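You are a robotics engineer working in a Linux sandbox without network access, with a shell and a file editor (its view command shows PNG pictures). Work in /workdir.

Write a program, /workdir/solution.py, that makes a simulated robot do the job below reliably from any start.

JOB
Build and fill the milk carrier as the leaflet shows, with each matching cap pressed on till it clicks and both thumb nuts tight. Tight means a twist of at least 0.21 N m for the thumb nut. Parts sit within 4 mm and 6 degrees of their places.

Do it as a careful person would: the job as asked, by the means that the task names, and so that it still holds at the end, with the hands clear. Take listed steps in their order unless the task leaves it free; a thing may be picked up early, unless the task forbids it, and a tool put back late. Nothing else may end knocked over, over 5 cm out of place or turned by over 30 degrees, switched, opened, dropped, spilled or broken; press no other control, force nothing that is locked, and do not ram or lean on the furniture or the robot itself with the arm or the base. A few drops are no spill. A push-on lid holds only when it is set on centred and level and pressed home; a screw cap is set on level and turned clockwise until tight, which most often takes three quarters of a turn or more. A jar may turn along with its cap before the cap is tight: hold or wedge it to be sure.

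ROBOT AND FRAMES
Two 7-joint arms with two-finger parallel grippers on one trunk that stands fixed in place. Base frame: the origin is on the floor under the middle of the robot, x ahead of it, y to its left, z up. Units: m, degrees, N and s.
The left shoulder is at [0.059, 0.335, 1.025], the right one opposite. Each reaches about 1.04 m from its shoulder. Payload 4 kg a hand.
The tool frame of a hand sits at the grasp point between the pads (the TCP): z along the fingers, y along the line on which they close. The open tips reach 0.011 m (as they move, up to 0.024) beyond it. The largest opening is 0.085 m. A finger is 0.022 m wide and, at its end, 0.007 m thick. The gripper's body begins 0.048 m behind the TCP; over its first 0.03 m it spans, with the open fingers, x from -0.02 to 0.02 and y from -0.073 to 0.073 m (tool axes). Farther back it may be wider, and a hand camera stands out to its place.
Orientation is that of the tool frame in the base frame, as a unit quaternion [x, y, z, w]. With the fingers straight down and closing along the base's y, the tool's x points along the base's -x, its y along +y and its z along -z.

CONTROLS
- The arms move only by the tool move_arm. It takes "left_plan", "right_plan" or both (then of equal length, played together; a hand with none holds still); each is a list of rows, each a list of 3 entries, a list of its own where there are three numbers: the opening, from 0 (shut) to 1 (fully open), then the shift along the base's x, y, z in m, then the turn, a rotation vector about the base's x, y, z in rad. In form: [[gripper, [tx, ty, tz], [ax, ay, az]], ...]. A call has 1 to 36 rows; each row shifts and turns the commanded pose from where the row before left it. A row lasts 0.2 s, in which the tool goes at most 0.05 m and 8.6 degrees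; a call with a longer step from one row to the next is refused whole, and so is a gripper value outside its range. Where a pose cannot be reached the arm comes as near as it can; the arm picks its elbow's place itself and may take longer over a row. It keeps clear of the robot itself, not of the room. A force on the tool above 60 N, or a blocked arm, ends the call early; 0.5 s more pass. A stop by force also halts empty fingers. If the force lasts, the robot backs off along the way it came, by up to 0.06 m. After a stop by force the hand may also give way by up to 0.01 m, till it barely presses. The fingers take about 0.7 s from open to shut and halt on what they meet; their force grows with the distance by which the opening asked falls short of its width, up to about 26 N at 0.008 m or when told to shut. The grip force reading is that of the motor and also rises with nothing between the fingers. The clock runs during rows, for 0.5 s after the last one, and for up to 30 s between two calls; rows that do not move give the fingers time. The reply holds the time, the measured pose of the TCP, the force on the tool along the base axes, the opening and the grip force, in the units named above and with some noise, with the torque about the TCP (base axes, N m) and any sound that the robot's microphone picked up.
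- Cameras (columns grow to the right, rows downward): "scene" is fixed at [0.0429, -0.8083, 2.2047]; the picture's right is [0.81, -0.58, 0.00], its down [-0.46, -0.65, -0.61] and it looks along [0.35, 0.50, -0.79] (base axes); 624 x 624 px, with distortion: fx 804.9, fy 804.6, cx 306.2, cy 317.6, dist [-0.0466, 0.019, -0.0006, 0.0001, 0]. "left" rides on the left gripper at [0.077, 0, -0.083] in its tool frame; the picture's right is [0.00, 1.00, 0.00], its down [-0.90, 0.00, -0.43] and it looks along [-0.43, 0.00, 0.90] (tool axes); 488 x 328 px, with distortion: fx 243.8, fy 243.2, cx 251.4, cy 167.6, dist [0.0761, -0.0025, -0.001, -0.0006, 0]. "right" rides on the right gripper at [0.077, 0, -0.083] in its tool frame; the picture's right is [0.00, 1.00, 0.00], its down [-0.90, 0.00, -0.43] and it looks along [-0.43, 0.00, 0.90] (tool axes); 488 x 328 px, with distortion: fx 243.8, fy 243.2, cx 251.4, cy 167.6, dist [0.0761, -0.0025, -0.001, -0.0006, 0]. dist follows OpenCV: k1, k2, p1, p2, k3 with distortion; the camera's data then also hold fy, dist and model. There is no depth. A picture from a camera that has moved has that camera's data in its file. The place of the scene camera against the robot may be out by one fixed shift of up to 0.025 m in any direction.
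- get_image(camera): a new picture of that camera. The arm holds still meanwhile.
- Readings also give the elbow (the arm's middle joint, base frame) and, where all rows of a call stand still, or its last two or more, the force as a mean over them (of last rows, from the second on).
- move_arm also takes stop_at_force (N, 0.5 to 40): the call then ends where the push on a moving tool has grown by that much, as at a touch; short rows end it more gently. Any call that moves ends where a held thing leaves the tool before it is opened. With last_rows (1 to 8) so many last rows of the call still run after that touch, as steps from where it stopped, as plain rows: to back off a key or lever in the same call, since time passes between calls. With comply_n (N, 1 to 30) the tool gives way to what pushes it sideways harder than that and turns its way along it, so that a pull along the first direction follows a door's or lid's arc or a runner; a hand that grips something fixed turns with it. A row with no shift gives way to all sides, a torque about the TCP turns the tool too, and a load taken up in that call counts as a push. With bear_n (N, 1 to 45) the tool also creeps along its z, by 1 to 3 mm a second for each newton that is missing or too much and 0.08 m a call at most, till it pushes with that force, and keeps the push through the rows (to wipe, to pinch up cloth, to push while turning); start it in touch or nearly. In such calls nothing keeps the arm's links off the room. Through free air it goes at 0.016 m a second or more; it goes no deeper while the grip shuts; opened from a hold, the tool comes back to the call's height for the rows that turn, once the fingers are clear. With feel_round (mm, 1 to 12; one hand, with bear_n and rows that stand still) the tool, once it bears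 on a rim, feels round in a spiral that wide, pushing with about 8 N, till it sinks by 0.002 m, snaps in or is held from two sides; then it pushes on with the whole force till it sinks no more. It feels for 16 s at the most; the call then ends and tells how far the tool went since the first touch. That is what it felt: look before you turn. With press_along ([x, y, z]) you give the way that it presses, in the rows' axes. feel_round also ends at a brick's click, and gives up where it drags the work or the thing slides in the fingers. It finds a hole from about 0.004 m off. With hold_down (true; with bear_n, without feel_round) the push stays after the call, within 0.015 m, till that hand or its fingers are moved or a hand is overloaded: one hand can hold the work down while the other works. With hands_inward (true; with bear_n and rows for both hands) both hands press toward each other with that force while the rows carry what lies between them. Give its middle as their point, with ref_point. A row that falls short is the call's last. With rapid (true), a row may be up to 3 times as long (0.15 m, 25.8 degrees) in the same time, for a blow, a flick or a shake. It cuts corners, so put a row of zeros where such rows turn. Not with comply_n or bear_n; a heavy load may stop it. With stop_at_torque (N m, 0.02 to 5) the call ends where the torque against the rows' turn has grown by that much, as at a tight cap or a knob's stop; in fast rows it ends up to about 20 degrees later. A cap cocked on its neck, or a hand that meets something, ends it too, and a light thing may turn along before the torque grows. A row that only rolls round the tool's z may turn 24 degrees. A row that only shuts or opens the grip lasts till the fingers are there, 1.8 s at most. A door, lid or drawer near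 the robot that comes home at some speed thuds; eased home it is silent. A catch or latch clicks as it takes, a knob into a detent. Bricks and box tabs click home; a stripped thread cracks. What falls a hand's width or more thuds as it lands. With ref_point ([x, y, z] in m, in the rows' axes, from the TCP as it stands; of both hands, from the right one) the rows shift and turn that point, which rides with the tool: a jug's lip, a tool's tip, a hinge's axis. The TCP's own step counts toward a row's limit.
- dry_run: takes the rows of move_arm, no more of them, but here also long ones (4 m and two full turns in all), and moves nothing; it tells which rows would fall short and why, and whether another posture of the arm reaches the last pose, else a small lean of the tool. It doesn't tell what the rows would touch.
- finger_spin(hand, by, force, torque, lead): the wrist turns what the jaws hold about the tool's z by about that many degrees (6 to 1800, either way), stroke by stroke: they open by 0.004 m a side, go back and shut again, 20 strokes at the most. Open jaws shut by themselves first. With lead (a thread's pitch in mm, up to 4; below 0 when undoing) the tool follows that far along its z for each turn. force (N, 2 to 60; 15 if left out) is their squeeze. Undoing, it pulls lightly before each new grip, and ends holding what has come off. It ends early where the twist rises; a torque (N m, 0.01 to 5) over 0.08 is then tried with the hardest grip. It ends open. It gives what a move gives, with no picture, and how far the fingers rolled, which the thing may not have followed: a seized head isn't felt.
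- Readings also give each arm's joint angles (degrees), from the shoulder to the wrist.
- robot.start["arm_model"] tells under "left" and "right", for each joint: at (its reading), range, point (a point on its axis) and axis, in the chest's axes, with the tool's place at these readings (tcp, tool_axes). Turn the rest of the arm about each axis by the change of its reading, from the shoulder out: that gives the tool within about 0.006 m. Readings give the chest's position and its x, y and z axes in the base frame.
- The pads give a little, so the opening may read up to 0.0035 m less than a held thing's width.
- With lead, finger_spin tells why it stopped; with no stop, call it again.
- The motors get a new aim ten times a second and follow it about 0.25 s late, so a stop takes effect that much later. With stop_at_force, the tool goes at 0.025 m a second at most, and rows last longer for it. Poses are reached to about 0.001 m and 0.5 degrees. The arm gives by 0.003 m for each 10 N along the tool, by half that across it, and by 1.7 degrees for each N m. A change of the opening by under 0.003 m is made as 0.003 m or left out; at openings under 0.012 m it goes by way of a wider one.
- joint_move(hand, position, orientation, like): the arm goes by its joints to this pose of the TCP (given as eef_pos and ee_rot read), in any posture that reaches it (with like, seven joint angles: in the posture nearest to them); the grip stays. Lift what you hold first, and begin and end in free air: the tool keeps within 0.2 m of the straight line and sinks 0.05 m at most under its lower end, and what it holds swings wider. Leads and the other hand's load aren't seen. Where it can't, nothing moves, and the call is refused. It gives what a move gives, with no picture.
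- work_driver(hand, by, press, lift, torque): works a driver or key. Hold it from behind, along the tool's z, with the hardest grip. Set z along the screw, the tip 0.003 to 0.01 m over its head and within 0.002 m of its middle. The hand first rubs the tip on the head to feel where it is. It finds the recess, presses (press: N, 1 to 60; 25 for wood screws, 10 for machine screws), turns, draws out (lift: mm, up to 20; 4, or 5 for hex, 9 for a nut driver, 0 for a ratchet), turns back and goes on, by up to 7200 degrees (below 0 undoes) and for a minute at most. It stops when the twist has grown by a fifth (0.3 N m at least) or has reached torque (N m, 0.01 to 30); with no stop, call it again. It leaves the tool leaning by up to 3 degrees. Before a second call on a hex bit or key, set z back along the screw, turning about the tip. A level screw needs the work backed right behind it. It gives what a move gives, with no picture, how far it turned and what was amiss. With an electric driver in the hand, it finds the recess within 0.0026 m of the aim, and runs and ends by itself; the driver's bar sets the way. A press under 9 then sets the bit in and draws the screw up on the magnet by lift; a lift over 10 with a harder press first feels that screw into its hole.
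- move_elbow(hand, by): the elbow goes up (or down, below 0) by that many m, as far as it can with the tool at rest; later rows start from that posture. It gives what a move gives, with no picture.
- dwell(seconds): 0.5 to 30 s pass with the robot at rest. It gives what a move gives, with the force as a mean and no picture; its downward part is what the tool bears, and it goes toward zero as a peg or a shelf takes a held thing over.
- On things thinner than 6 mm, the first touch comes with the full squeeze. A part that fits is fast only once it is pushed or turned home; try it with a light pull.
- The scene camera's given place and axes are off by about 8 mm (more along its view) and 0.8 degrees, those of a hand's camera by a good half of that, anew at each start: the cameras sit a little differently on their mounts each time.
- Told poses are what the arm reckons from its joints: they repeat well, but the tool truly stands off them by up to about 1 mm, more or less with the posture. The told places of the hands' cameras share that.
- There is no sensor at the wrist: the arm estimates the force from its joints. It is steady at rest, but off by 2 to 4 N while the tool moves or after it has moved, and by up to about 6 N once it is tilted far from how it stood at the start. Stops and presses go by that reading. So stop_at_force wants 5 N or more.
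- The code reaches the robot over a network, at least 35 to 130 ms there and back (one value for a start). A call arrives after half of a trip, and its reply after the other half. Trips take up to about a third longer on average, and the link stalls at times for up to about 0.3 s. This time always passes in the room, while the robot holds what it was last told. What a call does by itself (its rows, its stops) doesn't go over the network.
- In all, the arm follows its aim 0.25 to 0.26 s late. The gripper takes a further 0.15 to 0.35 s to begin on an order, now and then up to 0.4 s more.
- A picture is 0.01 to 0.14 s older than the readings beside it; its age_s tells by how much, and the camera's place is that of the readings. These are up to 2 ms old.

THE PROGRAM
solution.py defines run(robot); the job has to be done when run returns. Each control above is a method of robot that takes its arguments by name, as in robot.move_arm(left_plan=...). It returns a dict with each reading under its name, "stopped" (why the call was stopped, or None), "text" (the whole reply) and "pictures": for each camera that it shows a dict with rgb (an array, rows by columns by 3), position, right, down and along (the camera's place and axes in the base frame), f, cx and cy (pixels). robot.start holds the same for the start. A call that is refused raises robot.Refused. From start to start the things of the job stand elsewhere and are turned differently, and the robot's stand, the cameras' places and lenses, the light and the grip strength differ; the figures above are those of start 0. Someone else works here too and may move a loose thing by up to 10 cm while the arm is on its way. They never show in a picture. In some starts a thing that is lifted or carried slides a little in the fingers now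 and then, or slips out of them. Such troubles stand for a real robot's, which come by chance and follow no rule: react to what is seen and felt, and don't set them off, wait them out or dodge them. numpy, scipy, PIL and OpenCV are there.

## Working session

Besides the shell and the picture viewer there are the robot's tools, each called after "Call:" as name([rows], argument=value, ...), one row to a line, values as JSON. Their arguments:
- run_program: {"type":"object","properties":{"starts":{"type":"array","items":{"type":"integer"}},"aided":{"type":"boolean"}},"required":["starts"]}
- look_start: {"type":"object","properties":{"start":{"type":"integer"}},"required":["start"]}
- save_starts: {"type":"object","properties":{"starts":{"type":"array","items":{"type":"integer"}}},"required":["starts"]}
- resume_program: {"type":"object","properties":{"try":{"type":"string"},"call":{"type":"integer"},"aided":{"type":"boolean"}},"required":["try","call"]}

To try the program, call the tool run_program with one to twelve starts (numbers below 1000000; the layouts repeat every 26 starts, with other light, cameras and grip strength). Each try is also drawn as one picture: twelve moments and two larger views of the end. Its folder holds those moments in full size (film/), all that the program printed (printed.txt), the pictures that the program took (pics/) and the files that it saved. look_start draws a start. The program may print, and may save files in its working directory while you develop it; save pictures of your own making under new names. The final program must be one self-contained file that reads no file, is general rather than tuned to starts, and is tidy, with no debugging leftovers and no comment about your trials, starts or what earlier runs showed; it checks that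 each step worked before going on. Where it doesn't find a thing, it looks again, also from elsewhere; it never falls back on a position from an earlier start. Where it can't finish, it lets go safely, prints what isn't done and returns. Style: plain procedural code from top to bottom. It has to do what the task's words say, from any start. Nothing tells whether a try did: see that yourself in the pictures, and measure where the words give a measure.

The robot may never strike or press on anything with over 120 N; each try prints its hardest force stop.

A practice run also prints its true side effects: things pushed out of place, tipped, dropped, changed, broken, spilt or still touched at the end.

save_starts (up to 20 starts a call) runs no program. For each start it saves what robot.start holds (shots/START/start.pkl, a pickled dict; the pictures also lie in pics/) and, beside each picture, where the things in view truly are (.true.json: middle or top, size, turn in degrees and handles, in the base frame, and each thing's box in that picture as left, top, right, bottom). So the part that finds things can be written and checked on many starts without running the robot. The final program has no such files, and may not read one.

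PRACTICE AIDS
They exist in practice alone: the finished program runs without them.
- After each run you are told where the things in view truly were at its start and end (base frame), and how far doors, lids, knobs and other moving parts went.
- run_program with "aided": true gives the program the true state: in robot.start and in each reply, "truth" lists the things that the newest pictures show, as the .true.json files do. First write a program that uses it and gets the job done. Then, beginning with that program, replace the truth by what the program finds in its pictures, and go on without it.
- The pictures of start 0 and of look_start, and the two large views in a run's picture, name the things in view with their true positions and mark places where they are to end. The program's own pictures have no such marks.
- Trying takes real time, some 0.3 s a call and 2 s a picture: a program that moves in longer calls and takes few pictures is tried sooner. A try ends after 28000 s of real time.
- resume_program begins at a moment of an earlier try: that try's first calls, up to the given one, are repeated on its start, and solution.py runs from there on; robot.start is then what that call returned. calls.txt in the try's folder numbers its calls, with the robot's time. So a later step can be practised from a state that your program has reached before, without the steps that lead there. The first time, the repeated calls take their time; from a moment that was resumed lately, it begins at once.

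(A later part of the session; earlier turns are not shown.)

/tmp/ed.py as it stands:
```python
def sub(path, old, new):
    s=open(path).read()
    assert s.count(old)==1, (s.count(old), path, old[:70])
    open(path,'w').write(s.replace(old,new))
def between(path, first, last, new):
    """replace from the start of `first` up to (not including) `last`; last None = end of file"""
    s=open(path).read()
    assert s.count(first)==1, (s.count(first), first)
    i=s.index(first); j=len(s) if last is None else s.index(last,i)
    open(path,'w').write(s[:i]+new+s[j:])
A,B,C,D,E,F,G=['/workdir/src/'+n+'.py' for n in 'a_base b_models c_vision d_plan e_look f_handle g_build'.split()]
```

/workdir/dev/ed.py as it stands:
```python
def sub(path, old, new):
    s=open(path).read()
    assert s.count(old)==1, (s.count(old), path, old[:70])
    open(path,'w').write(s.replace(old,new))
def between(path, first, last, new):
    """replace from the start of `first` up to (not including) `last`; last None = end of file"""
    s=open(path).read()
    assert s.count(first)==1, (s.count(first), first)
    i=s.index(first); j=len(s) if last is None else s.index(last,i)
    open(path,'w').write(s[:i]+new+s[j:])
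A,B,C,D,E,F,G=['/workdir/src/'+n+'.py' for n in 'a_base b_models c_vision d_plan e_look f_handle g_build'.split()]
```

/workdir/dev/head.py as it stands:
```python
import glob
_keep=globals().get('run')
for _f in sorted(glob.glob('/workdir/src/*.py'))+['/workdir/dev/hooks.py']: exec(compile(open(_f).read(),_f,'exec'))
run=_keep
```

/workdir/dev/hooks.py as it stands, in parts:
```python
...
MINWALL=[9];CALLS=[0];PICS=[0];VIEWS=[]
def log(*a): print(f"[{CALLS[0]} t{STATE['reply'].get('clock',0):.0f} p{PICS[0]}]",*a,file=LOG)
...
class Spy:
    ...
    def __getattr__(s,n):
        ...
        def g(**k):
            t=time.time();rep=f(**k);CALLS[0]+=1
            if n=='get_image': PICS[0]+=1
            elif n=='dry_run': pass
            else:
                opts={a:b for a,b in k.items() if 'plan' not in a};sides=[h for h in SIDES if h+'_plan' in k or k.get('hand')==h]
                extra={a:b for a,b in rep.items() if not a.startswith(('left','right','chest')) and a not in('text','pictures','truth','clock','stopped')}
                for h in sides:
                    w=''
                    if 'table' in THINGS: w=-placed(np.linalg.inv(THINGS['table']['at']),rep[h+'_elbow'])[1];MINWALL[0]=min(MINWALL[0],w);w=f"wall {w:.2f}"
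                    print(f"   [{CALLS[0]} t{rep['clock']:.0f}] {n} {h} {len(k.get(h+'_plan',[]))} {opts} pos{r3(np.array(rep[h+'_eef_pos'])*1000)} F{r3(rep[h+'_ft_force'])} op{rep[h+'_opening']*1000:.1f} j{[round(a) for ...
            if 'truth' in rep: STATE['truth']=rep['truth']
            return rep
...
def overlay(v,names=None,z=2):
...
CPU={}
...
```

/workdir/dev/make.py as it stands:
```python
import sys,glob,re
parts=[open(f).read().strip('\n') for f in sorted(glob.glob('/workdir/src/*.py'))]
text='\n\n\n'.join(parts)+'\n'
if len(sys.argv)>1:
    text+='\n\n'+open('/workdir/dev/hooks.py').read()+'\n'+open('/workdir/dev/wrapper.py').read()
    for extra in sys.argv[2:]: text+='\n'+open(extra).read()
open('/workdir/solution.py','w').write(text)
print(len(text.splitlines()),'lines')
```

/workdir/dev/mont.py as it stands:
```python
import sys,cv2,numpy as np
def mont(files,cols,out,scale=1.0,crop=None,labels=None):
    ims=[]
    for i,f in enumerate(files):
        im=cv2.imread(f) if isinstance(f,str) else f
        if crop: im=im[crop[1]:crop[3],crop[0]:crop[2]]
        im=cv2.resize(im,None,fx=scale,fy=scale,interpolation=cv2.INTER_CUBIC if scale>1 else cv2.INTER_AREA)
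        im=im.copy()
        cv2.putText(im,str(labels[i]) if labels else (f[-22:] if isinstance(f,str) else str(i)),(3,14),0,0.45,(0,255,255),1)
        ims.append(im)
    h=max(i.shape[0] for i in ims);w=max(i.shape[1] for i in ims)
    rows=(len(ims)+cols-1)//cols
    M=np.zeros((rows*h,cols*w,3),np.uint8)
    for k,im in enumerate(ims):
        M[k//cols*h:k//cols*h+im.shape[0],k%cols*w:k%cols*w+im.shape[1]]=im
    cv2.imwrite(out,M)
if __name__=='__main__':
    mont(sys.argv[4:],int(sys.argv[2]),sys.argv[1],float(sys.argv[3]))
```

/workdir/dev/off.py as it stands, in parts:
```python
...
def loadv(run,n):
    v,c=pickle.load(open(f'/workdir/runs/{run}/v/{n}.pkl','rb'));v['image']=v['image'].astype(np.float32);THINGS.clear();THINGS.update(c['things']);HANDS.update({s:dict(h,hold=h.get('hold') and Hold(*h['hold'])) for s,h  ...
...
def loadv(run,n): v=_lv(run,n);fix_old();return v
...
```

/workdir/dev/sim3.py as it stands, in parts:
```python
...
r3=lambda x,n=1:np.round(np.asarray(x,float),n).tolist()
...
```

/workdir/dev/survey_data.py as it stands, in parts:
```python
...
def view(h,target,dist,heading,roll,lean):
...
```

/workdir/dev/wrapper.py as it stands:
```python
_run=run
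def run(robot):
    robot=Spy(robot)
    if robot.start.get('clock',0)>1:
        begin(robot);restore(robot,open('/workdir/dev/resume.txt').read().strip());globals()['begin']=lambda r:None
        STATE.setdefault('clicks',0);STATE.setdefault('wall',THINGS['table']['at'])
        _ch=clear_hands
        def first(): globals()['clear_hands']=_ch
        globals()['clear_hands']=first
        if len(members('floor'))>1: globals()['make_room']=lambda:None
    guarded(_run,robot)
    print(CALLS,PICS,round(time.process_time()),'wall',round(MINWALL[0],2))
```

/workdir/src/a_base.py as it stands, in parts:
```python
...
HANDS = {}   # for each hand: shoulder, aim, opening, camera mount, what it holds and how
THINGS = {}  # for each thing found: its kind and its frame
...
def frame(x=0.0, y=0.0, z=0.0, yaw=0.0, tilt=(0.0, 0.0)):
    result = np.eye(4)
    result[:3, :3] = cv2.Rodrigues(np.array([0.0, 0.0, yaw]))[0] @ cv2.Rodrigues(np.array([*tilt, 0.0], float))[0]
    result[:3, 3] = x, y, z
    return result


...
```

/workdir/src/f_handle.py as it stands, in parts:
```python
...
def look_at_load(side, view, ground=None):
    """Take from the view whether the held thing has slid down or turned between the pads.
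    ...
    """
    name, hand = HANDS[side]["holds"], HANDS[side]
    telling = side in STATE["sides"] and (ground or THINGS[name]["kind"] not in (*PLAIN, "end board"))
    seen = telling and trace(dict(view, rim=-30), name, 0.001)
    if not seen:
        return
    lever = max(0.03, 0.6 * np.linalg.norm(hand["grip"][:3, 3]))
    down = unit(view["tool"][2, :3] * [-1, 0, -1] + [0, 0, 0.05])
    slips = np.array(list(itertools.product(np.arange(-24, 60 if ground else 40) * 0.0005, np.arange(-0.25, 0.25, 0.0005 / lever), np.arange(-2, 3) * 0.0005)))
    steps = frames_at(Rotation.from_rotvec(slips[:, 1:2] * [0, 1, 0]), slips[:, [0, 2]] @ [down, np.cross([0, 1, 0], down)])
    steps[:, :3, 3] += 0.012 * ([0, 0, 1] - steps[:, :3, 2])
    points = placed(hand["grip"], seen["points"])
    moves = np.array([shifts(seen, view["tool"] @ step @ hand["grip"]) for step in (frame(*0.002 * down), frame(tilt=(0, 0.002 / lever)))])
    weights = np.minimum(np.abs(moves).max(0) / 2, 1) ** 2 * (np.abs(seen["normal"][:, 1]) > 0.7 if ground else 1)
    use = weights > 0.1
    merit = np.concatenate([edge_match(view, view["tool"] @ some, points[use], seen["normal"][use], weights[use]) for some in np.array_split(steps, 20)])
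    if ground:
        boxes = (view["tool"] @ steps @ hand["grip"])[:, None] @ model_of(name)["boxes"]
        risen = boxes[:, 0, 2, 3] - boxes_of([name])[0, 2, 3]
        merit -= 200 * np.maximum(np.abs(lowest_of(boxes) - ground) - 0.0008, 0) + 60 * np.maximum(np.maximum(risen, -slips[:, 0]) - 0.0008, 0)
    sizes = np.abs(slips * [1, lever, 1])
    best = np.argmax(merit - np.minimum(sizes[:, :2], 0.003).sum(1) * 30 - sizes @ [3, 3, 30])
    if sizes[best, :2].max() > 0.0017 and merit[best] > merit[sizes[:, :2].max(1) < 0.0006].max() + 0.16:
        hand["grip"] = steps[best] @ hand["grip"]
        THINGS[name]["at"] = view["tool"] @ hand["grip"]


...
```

```bash
cd /workdir; cat > /tmp/sl3.py <<'E'
import sys;AA=sys.argv[1:]
exec(open('/workdir/dev/off.py').read())
run,n=AA[0].split('/');view=loadv(run,int(n));side=view['camera'];hand=HANDS[side];name=hand['holds'];g0=hand['grip'].copy();ground=THINGS['floor']['at'][2,3]
ims=[];lab=[]
def show(l): THINGS[name]['at']=view['tool']@hand['grip'];ims.append(overlay(view,[name],z=3.0)[:,200*3:300*3]);lab.append(l)
ims.append(overlay(view,['rack'],z=3.0)[:,200*3:300*3]);lab.append('raw')
THINGS[name]['at']=view['tool']@g0;look_at_load(side,view,ground);show('fit')
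hand['grip']=g0@frame(z=-0.0225);show('straight')
mont(ims,8,'/tmp/m.png',1,labels=lab)
E
OMP_NUM_THREADS=1 python3 /tmp/sl3.py 034_start133/37
```

```text
(no output)
```

View /tmp/m.png

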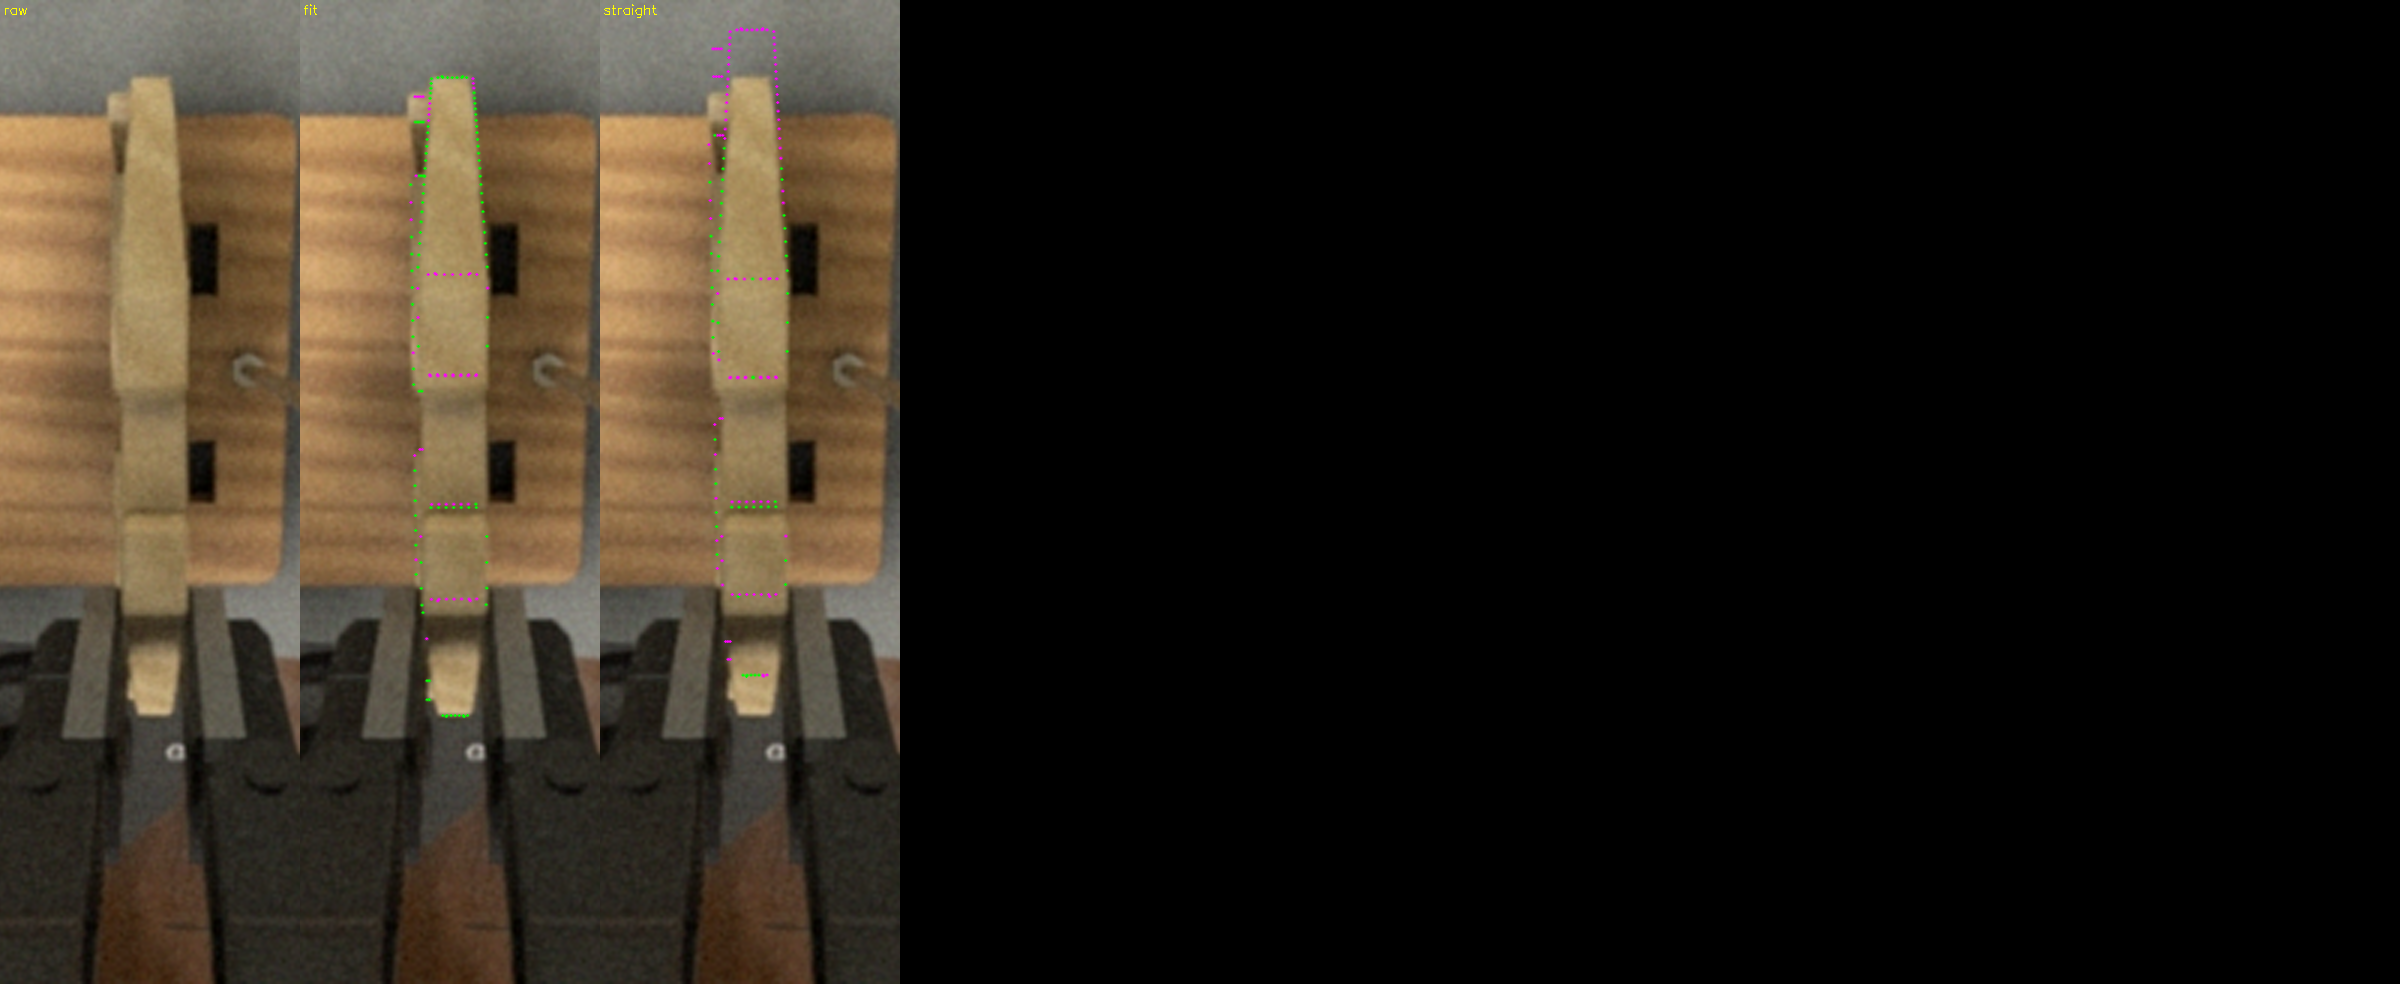

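```bash
cd /workdir; cp src/f_handle.py /tmp/f_keep.py; python3 - <<'E'
exec(open('/workdir/dev/ed.py').read())
sub(F,'''    slips = np.array(list(itertools.product(np.arange(-24, 60 if ground else 40) * 0.0005, np.arange(-0.25, 0.25, 0.0005 / lever), np.arange(-2, 3) * 0.0005)))
''','''    farthest, aside = (60, 8) if ground else (40, 2)
    slips = np.array(list(itertools.product(np.arange(-24, farthest), np.arange(-500, 500, 1 / lever), np.arange(-aside, aside + 1)))) * 0.0005
''')
sub(F,'sizes @ [3, 3, 30]','sizes @ [3, 3, 20]')
E
OMP_NUM_THREADS=1 python3 /tmp/sl2.py '034_*' g; OMP_NUM_THREADS=1 python3 /tmp/sl3.py 034_start133/37; cat /tmp/s0.txt /tmp/s1.txt | cut -c1-260
```

```text
034_start132 | 33 | end board 2 | lean 12 | [28.6, 0, -10.4] rot[0, -10, 0] | [-0.6, 0, -19.0] rot[0, 0.1, 0]
034_start132 | 36 | end board 2 | lean 2 | [-27.0, 0, -2.1] rot[0, 9.0, 0] | [-26.7, 0, -2.5] rot[0, 8.7, 0]
034_start133 | 37 | end board 1 | lean 12 | [-15.9, 0, -18.3] rot[0, 7.0, 0] | [-14.1, 0, -19.4] rot[0, 4.3, 0]
0 ok 66s lr1.7 calls 265 jm 7 wall 12 j6 25 j2 14 -j6 -106 -j7 -147 -j5 -34 -sw -59 -dev -0.5 | A:cap4 A:nut2 F rake | HIGH:bottle2
2 ok 66s lr1.7 calls 256 jm 0 wall 16 j6 24 j2 15 -j6 -109 -j7 -137 -j5 -36 -sw -39 | A:nut1 A:nut2 F rake | HIGH:endboard2 HIGH:sideboard2 HIGH:bottle2
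1 ok 74s lr2.1 calls 294 jm 8 wall 18 j6 21 j2 11 -j6 -106 -j7 -151 -j5 -54 -sw -72 -dev -0.7 | A:block1 A:cap4 A:nut2 F rake | HIGH:nut2
3 ok 65s lr1.6 calls 274 jm 0 wall 12 j6 23 j2 15 -j6 -108 -j7 -141 -j5 -49 -sw -58 | A:block2 A:cap1 A:nut2 F rake | HIGH:sideboard1 HIGH:bottle3
```

```bash
cd /workdir; OMP_NUM_THREADS=1 timeout 570 python3 /tmp/sl2.py '034_*' bottle block cap nut; cat /tmp/s0.txt /tmp/s1.txt | cut -c1-260 | sort -n | tail -n +5
```

```text
034_start107 | 92 | cap 4 | lean 5 | [0, 0, -0.5] rot[-1.0, -3.7, 0] | -
034_start111 | 76 | block 2 | lean 5 | [-0.1, 0, -3.5] rot[0, 0.3, 0] | [-0.6, 0, -3.5] rot[0, 0.8, 0]
034_start111 | 96 | cap 1 | lean 14 | [0.5, 0.8, 0.7] rot[3.3, -1.9, 0] | -
034_start111 | 100 | cap 4 | lean 5 | [0.3, -0.1, 0.5] rot[-1.0, -3.7, 0] | -
034_start119 | 77 | cap 2 | lean 1 | [0.4, 0.7, 5.5] rot[3.3, -1.9, 0] | [0.1, 0.2, 4.5] rot[3.3, -1.9, 0]
034_start119 | 81 | cap 3 | lean 4 | [-0.2, -0.2, 0.6] rot[-2.7, 2.7, 0] | [-0.3, -0.3, 0.6] rot[-2.7, 2.7, 0]
034_start130 | 88 | cap 1 | lean 5 | [0.4, 0.1, 1.0] rot[1.0, -3.7, 0] | -
034_start130 | 92 | cap 3 | lean 5 | [0.7, -0.4, 1.6] rot[-1.9, -3.3, 0] | [0.3, -0.2, 1.1] rot[-1.9, -3.3, 0]
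034_start132 | 98 | cap 4 | lean 5 | [0.7, -0.2, 1.5] rot[-1.0, -3.7, 0] | [0.4, -0.1, 1.0] rot[-1.0, -3.7, 0]
034_start132 | 102 | cap 1 | lean 5 | [-0.2, -0.8, 1.0] rot[-3.7, 1.0, 0] | -
034_start134 | 100 | cap 3 | lean 5 | [-0.2, 0, 0.5] rot[1.0, -3.7, 0] | -
034_start136 | 43 | nut 1 | lean 25 | [0.2, -0.9, -0.7] rot[-3.7, -1.0, 0] | [0.4, -1.4, -0.4] rot[-6.5, -1.7, 0]
034_start137 | 22 | cap 1 | lean 10 | [0.2, 0.3, 0.6] rot[3.3, -1.9, 0] | -
034_start82 | 88 | block 2 | lean 25 | - | [0, 3.0, -5.6] rot[1.4, 0, 0]
034_start82 | 92 | block 2 | lean 5 | [0.1, 0, -7.1] rot[0, 0.2, 0] | [-0.3, 0, -6.5] rot[0, 0.2, 0]
4 ok 66s lr1.6 calls 276 jm 0 wall 12 j6 23 j2 14 -j6 -113 -j7 -139 -j5 -34 -sw -69 | A:block1 A:nut1 F rake | HIGH:endboard2 HIGH:sideboard2 A:block2 across HIGH:bottle3 HIGH:nut2
5 ok 67s lr1.7 calls 273 jm 2 wall 20 j6 31 j2 14 -j6 -107 -j7 -152 -j5 -47 -sw -65 -dev -0.5 | A:cap1 A:cap3 F rake | A:block1 across HIGH:bottle2 HIGH:bottle1
6 ok 76s lr2.0 calls 290 jm 0 wall 15 j6 29 j2 12 -j6 -109 -j7 -146 -j5 -37 -sw -40 | A:block1 A:cap1 A:cap3 A:nut1 F rake | HIGH:sideboard2 HIGH:bottle2
7 ok 79s lr1.7 calls 299 jm 21 wall 14 j6 18 j2 9 -j6 -104 -j7 -157 -j5 -121 -sw -70 -dev -0.6 | A:block2 A:cap2 A:nut1 A:nut2 F rake | HIGH:bottle2 HIGH:bottle4 HIGH:nut1
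```

```bash
cd /workdir; for r in runs/034_*; do tail -2 $r/printed.txt | head -2 | tr '\n' ' ' | cut -c1-150; echo; done; sleep 500; cat /tmp/s0.txt /tmp/s1.txt | cut -c1-260 | sort -n | tail -n +9
```

```text
[638] [120] 92 wall 0.08 

FA nut 1 616 [689] [135] 114 wall 0.07 

[519] [101] 77 wall 0.14 

[549] [116] 95 wall 0.14 

FA nut 2 532 [604] [128] 107 wall 0.11 

FA cap 3 475 [653] [122] 94 wall 0.14 

Not finished: the left arm was held up: fell short. Not in place: 4 x cap, 1 x bar, 2 x nut. The thumb nuts are not known to be tight. [722] [126] 197

[605] [120] 92 wall 0.13 

FA bar 1 101 [564] [121] 97 wall 0.11 

LF nut 1 621 0.27 tilt0 z0 [694] [149] 170 wall 0.15 

FA cap 3 510 [664] [128] 97 wall 0.08 

LF short divider 1 507 0.30 tilt7 z4 [856] [136] 139 wall 0.11 

8 ok 65s lr2.3 calls 238 jm 0 wall 34 j6 27 j2 9 -j6 -106 -j7 -132 -j5 -37 -sw -42 | | HIGH:sideboard2 HIGH:bottle2 A:nut2
9 ok 67s lr1.7 calls 263 jm 0 wall 13 j6 27 j2 14 -j6 -102 -j7 -148 -j5 -30 -sw -47 | A:block1 across A:cap2 F rake | HIGH:sideboard2 HIGH:block1 HIGH:bottle2 A:nut1
10 ok 64s lr1.7 calls 259 jm 6 wall 14 j6 28 j2 14 -j6 -103 -j7 -141 -j5 -30 -sw -67 -dev -0.4 | A:cap2 A:cap4 F rake | HIGH:endboard2 HIGH:longdivider HIGH:sideboard2
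11 ok 66s lr1.8 calls 269 jm 5 wall 13 j6 20 j2 14 -j6 -104 -j7 -147 -j5 -41 -sw -64 -dev -0.5 | A:block2 A:bottle3 F rake | A:nut2
12 ok 61s lr2.6 calls 214 jm 5 wall 34 j6 17 j2 11 -j6 -102 -j7 -127 -j5 -37 -sw -55 -dev -0.7 | | HIGH:longdivider
13 ok 64s lr1.5 calls 269 jm 0 wall 13 j6 27 j2 15 -j6 -107 -j7 -144 -j5 -23 -sw -40 | A:cap1 A:cap3 A:nut2 F rake |
14 ok 62s lr1.7 calls 265 jm 12 wall 11 j6 21 j2 15 -j6 -111 -j7 -146 -j5 -51 -sw -59 -dev -0.5 | A:cap2 F rake | HIGH:longdivider HIGH:bottle3 A:nut1 HIGH:nut1
15 ok 54s lr2.1 calls 218 jm 0 wall 14 j6 28 j2 12 -j6 -98 -j7 -150 -j5 -22 -sw -60 | A:bottle2 | HIGH:longdivider
16 ok 57s lr1.6 calls 250 jm 0 wall 13 j6 25 j2 14 -j6 -105 -j7 -140 -j5 -39 -sw -70 | A:block1 F rake | HIGH:longdivider
17 ok 65s lr1.5 calls 280 jm 6 wall 21 j6 19 j2 14 -j6 -106 -j7 -152 -j5 -31 -sw -50 -dev -0.5 | A:block1 A:cap3 A:nut2 F rake | HIGH:sideboard2 HIGH:bottle1 A:nut1
18 ok 67s lr1.7 calls 260 jm 2 wall 12 j6 29 j2 15 -j6 -106 -j7 -138 -j5 -43 -sw -65 -dev -0.2 | A:bottle3 F rake A:nut2 | HIGH:endboard2 HIGH:longdivider HIGH:nut2
19 ok 61s lr2.0 calls 236 jm 0 wall 31 j6 22 j2 10 -j6 -98 -j7 -128 -j5 -26 -sw -33 | A:nut1 | HIGH:sideboard2 HIGH:nut2
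20 ok 65s lr2.1 calls 269 jm 18 wall 11 j6 21 j2 14 -j6 -107 -j7 -148 -j5 -111 -sw -58 -dev -0.8 | A:cap4 A:nut2 F rake | HIGH:bottle2 A:nut1
21 ok 70s lr1.6 calls 279 jm 0 wall 20 j6 31 j2 13 -j6 -103 -j7 -153 -j5 -26 -sw -41 | A:block2 A:nut1 A:nut2 HIGH:nut2 F rake | HIGH:bottle3
22 ok 58s lr2.3 calls 222 jm 0 wall 28 j6 27 j2 9 -j6 -103 -j7 -157 -j5 -37 -sw -57 | | HIGH:longdivider HIGH:sideboard2
23 ok 61s lr2.1 calls 240 jm 0 wall 36 j6 26 j2 11 -j6 -102 -j7 -131 -j5 -40 -sw -62 | | A:nut1 A:nut2
```

```bash
cd /workdir; python3 - <<'E'
exec(open('/workdir/dev/ed.py').read())
Hk='/workdir/dev/hooks.py'
sub(Hk,"            t=time.time();rep=f(**k);CALLS[0]+=1\n","""            try: rep=f(**k)
            except s.Refused as e: log('REFUSED',n,str(e)[:300]);print('REF',n,CALLS[0]);raise
            CALLS[0]+=1;CPU[n]=CPU.get(n,0)+1
""")
sub(Hk,"opts={a:b for a,b in k.items() if 'plan' not in a}","opts={a:(r3(b,0) if a=='like' else b) for a,b in k.items() if 'plan' not in a and a not in ('position','orientation')}")
sub('/workdir/dev/wrapper.py',"round(MINWALL[0],2))","round(MINWALL[0],2),'jm',CPU.get('joint_move',0))")
E
cat /tmp/s0.txt /tmp/s1.txt | cut -c1-260 | sort -n | tail -n 2; python3 dev/make.py dev; cp -r src bak/src_036; export OMP_NUM_THREADS=1; (nohup python3 dev/sim3.py 0 1 90 > /tmp/o0.txt 2>&1 &)
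```

```text
23 ok 61s lr2.1 calls 240 jm 0 wall 36 j6 26 j2 11 -j6 -102 -j7 -131 -j5 -40 -sw -62 | | A:nut1 A:nut2
24 ok 61s lr1.7 calls 269 jm 0 wall 17 j6 29 j2 14 -j6 -107 -j7 -147 -j5 -35 -sw -63 | A:block2 A:cap3 A:nut2 F rake | HIGH:sideboard2 HIGH:bottle3
2694 lines
```

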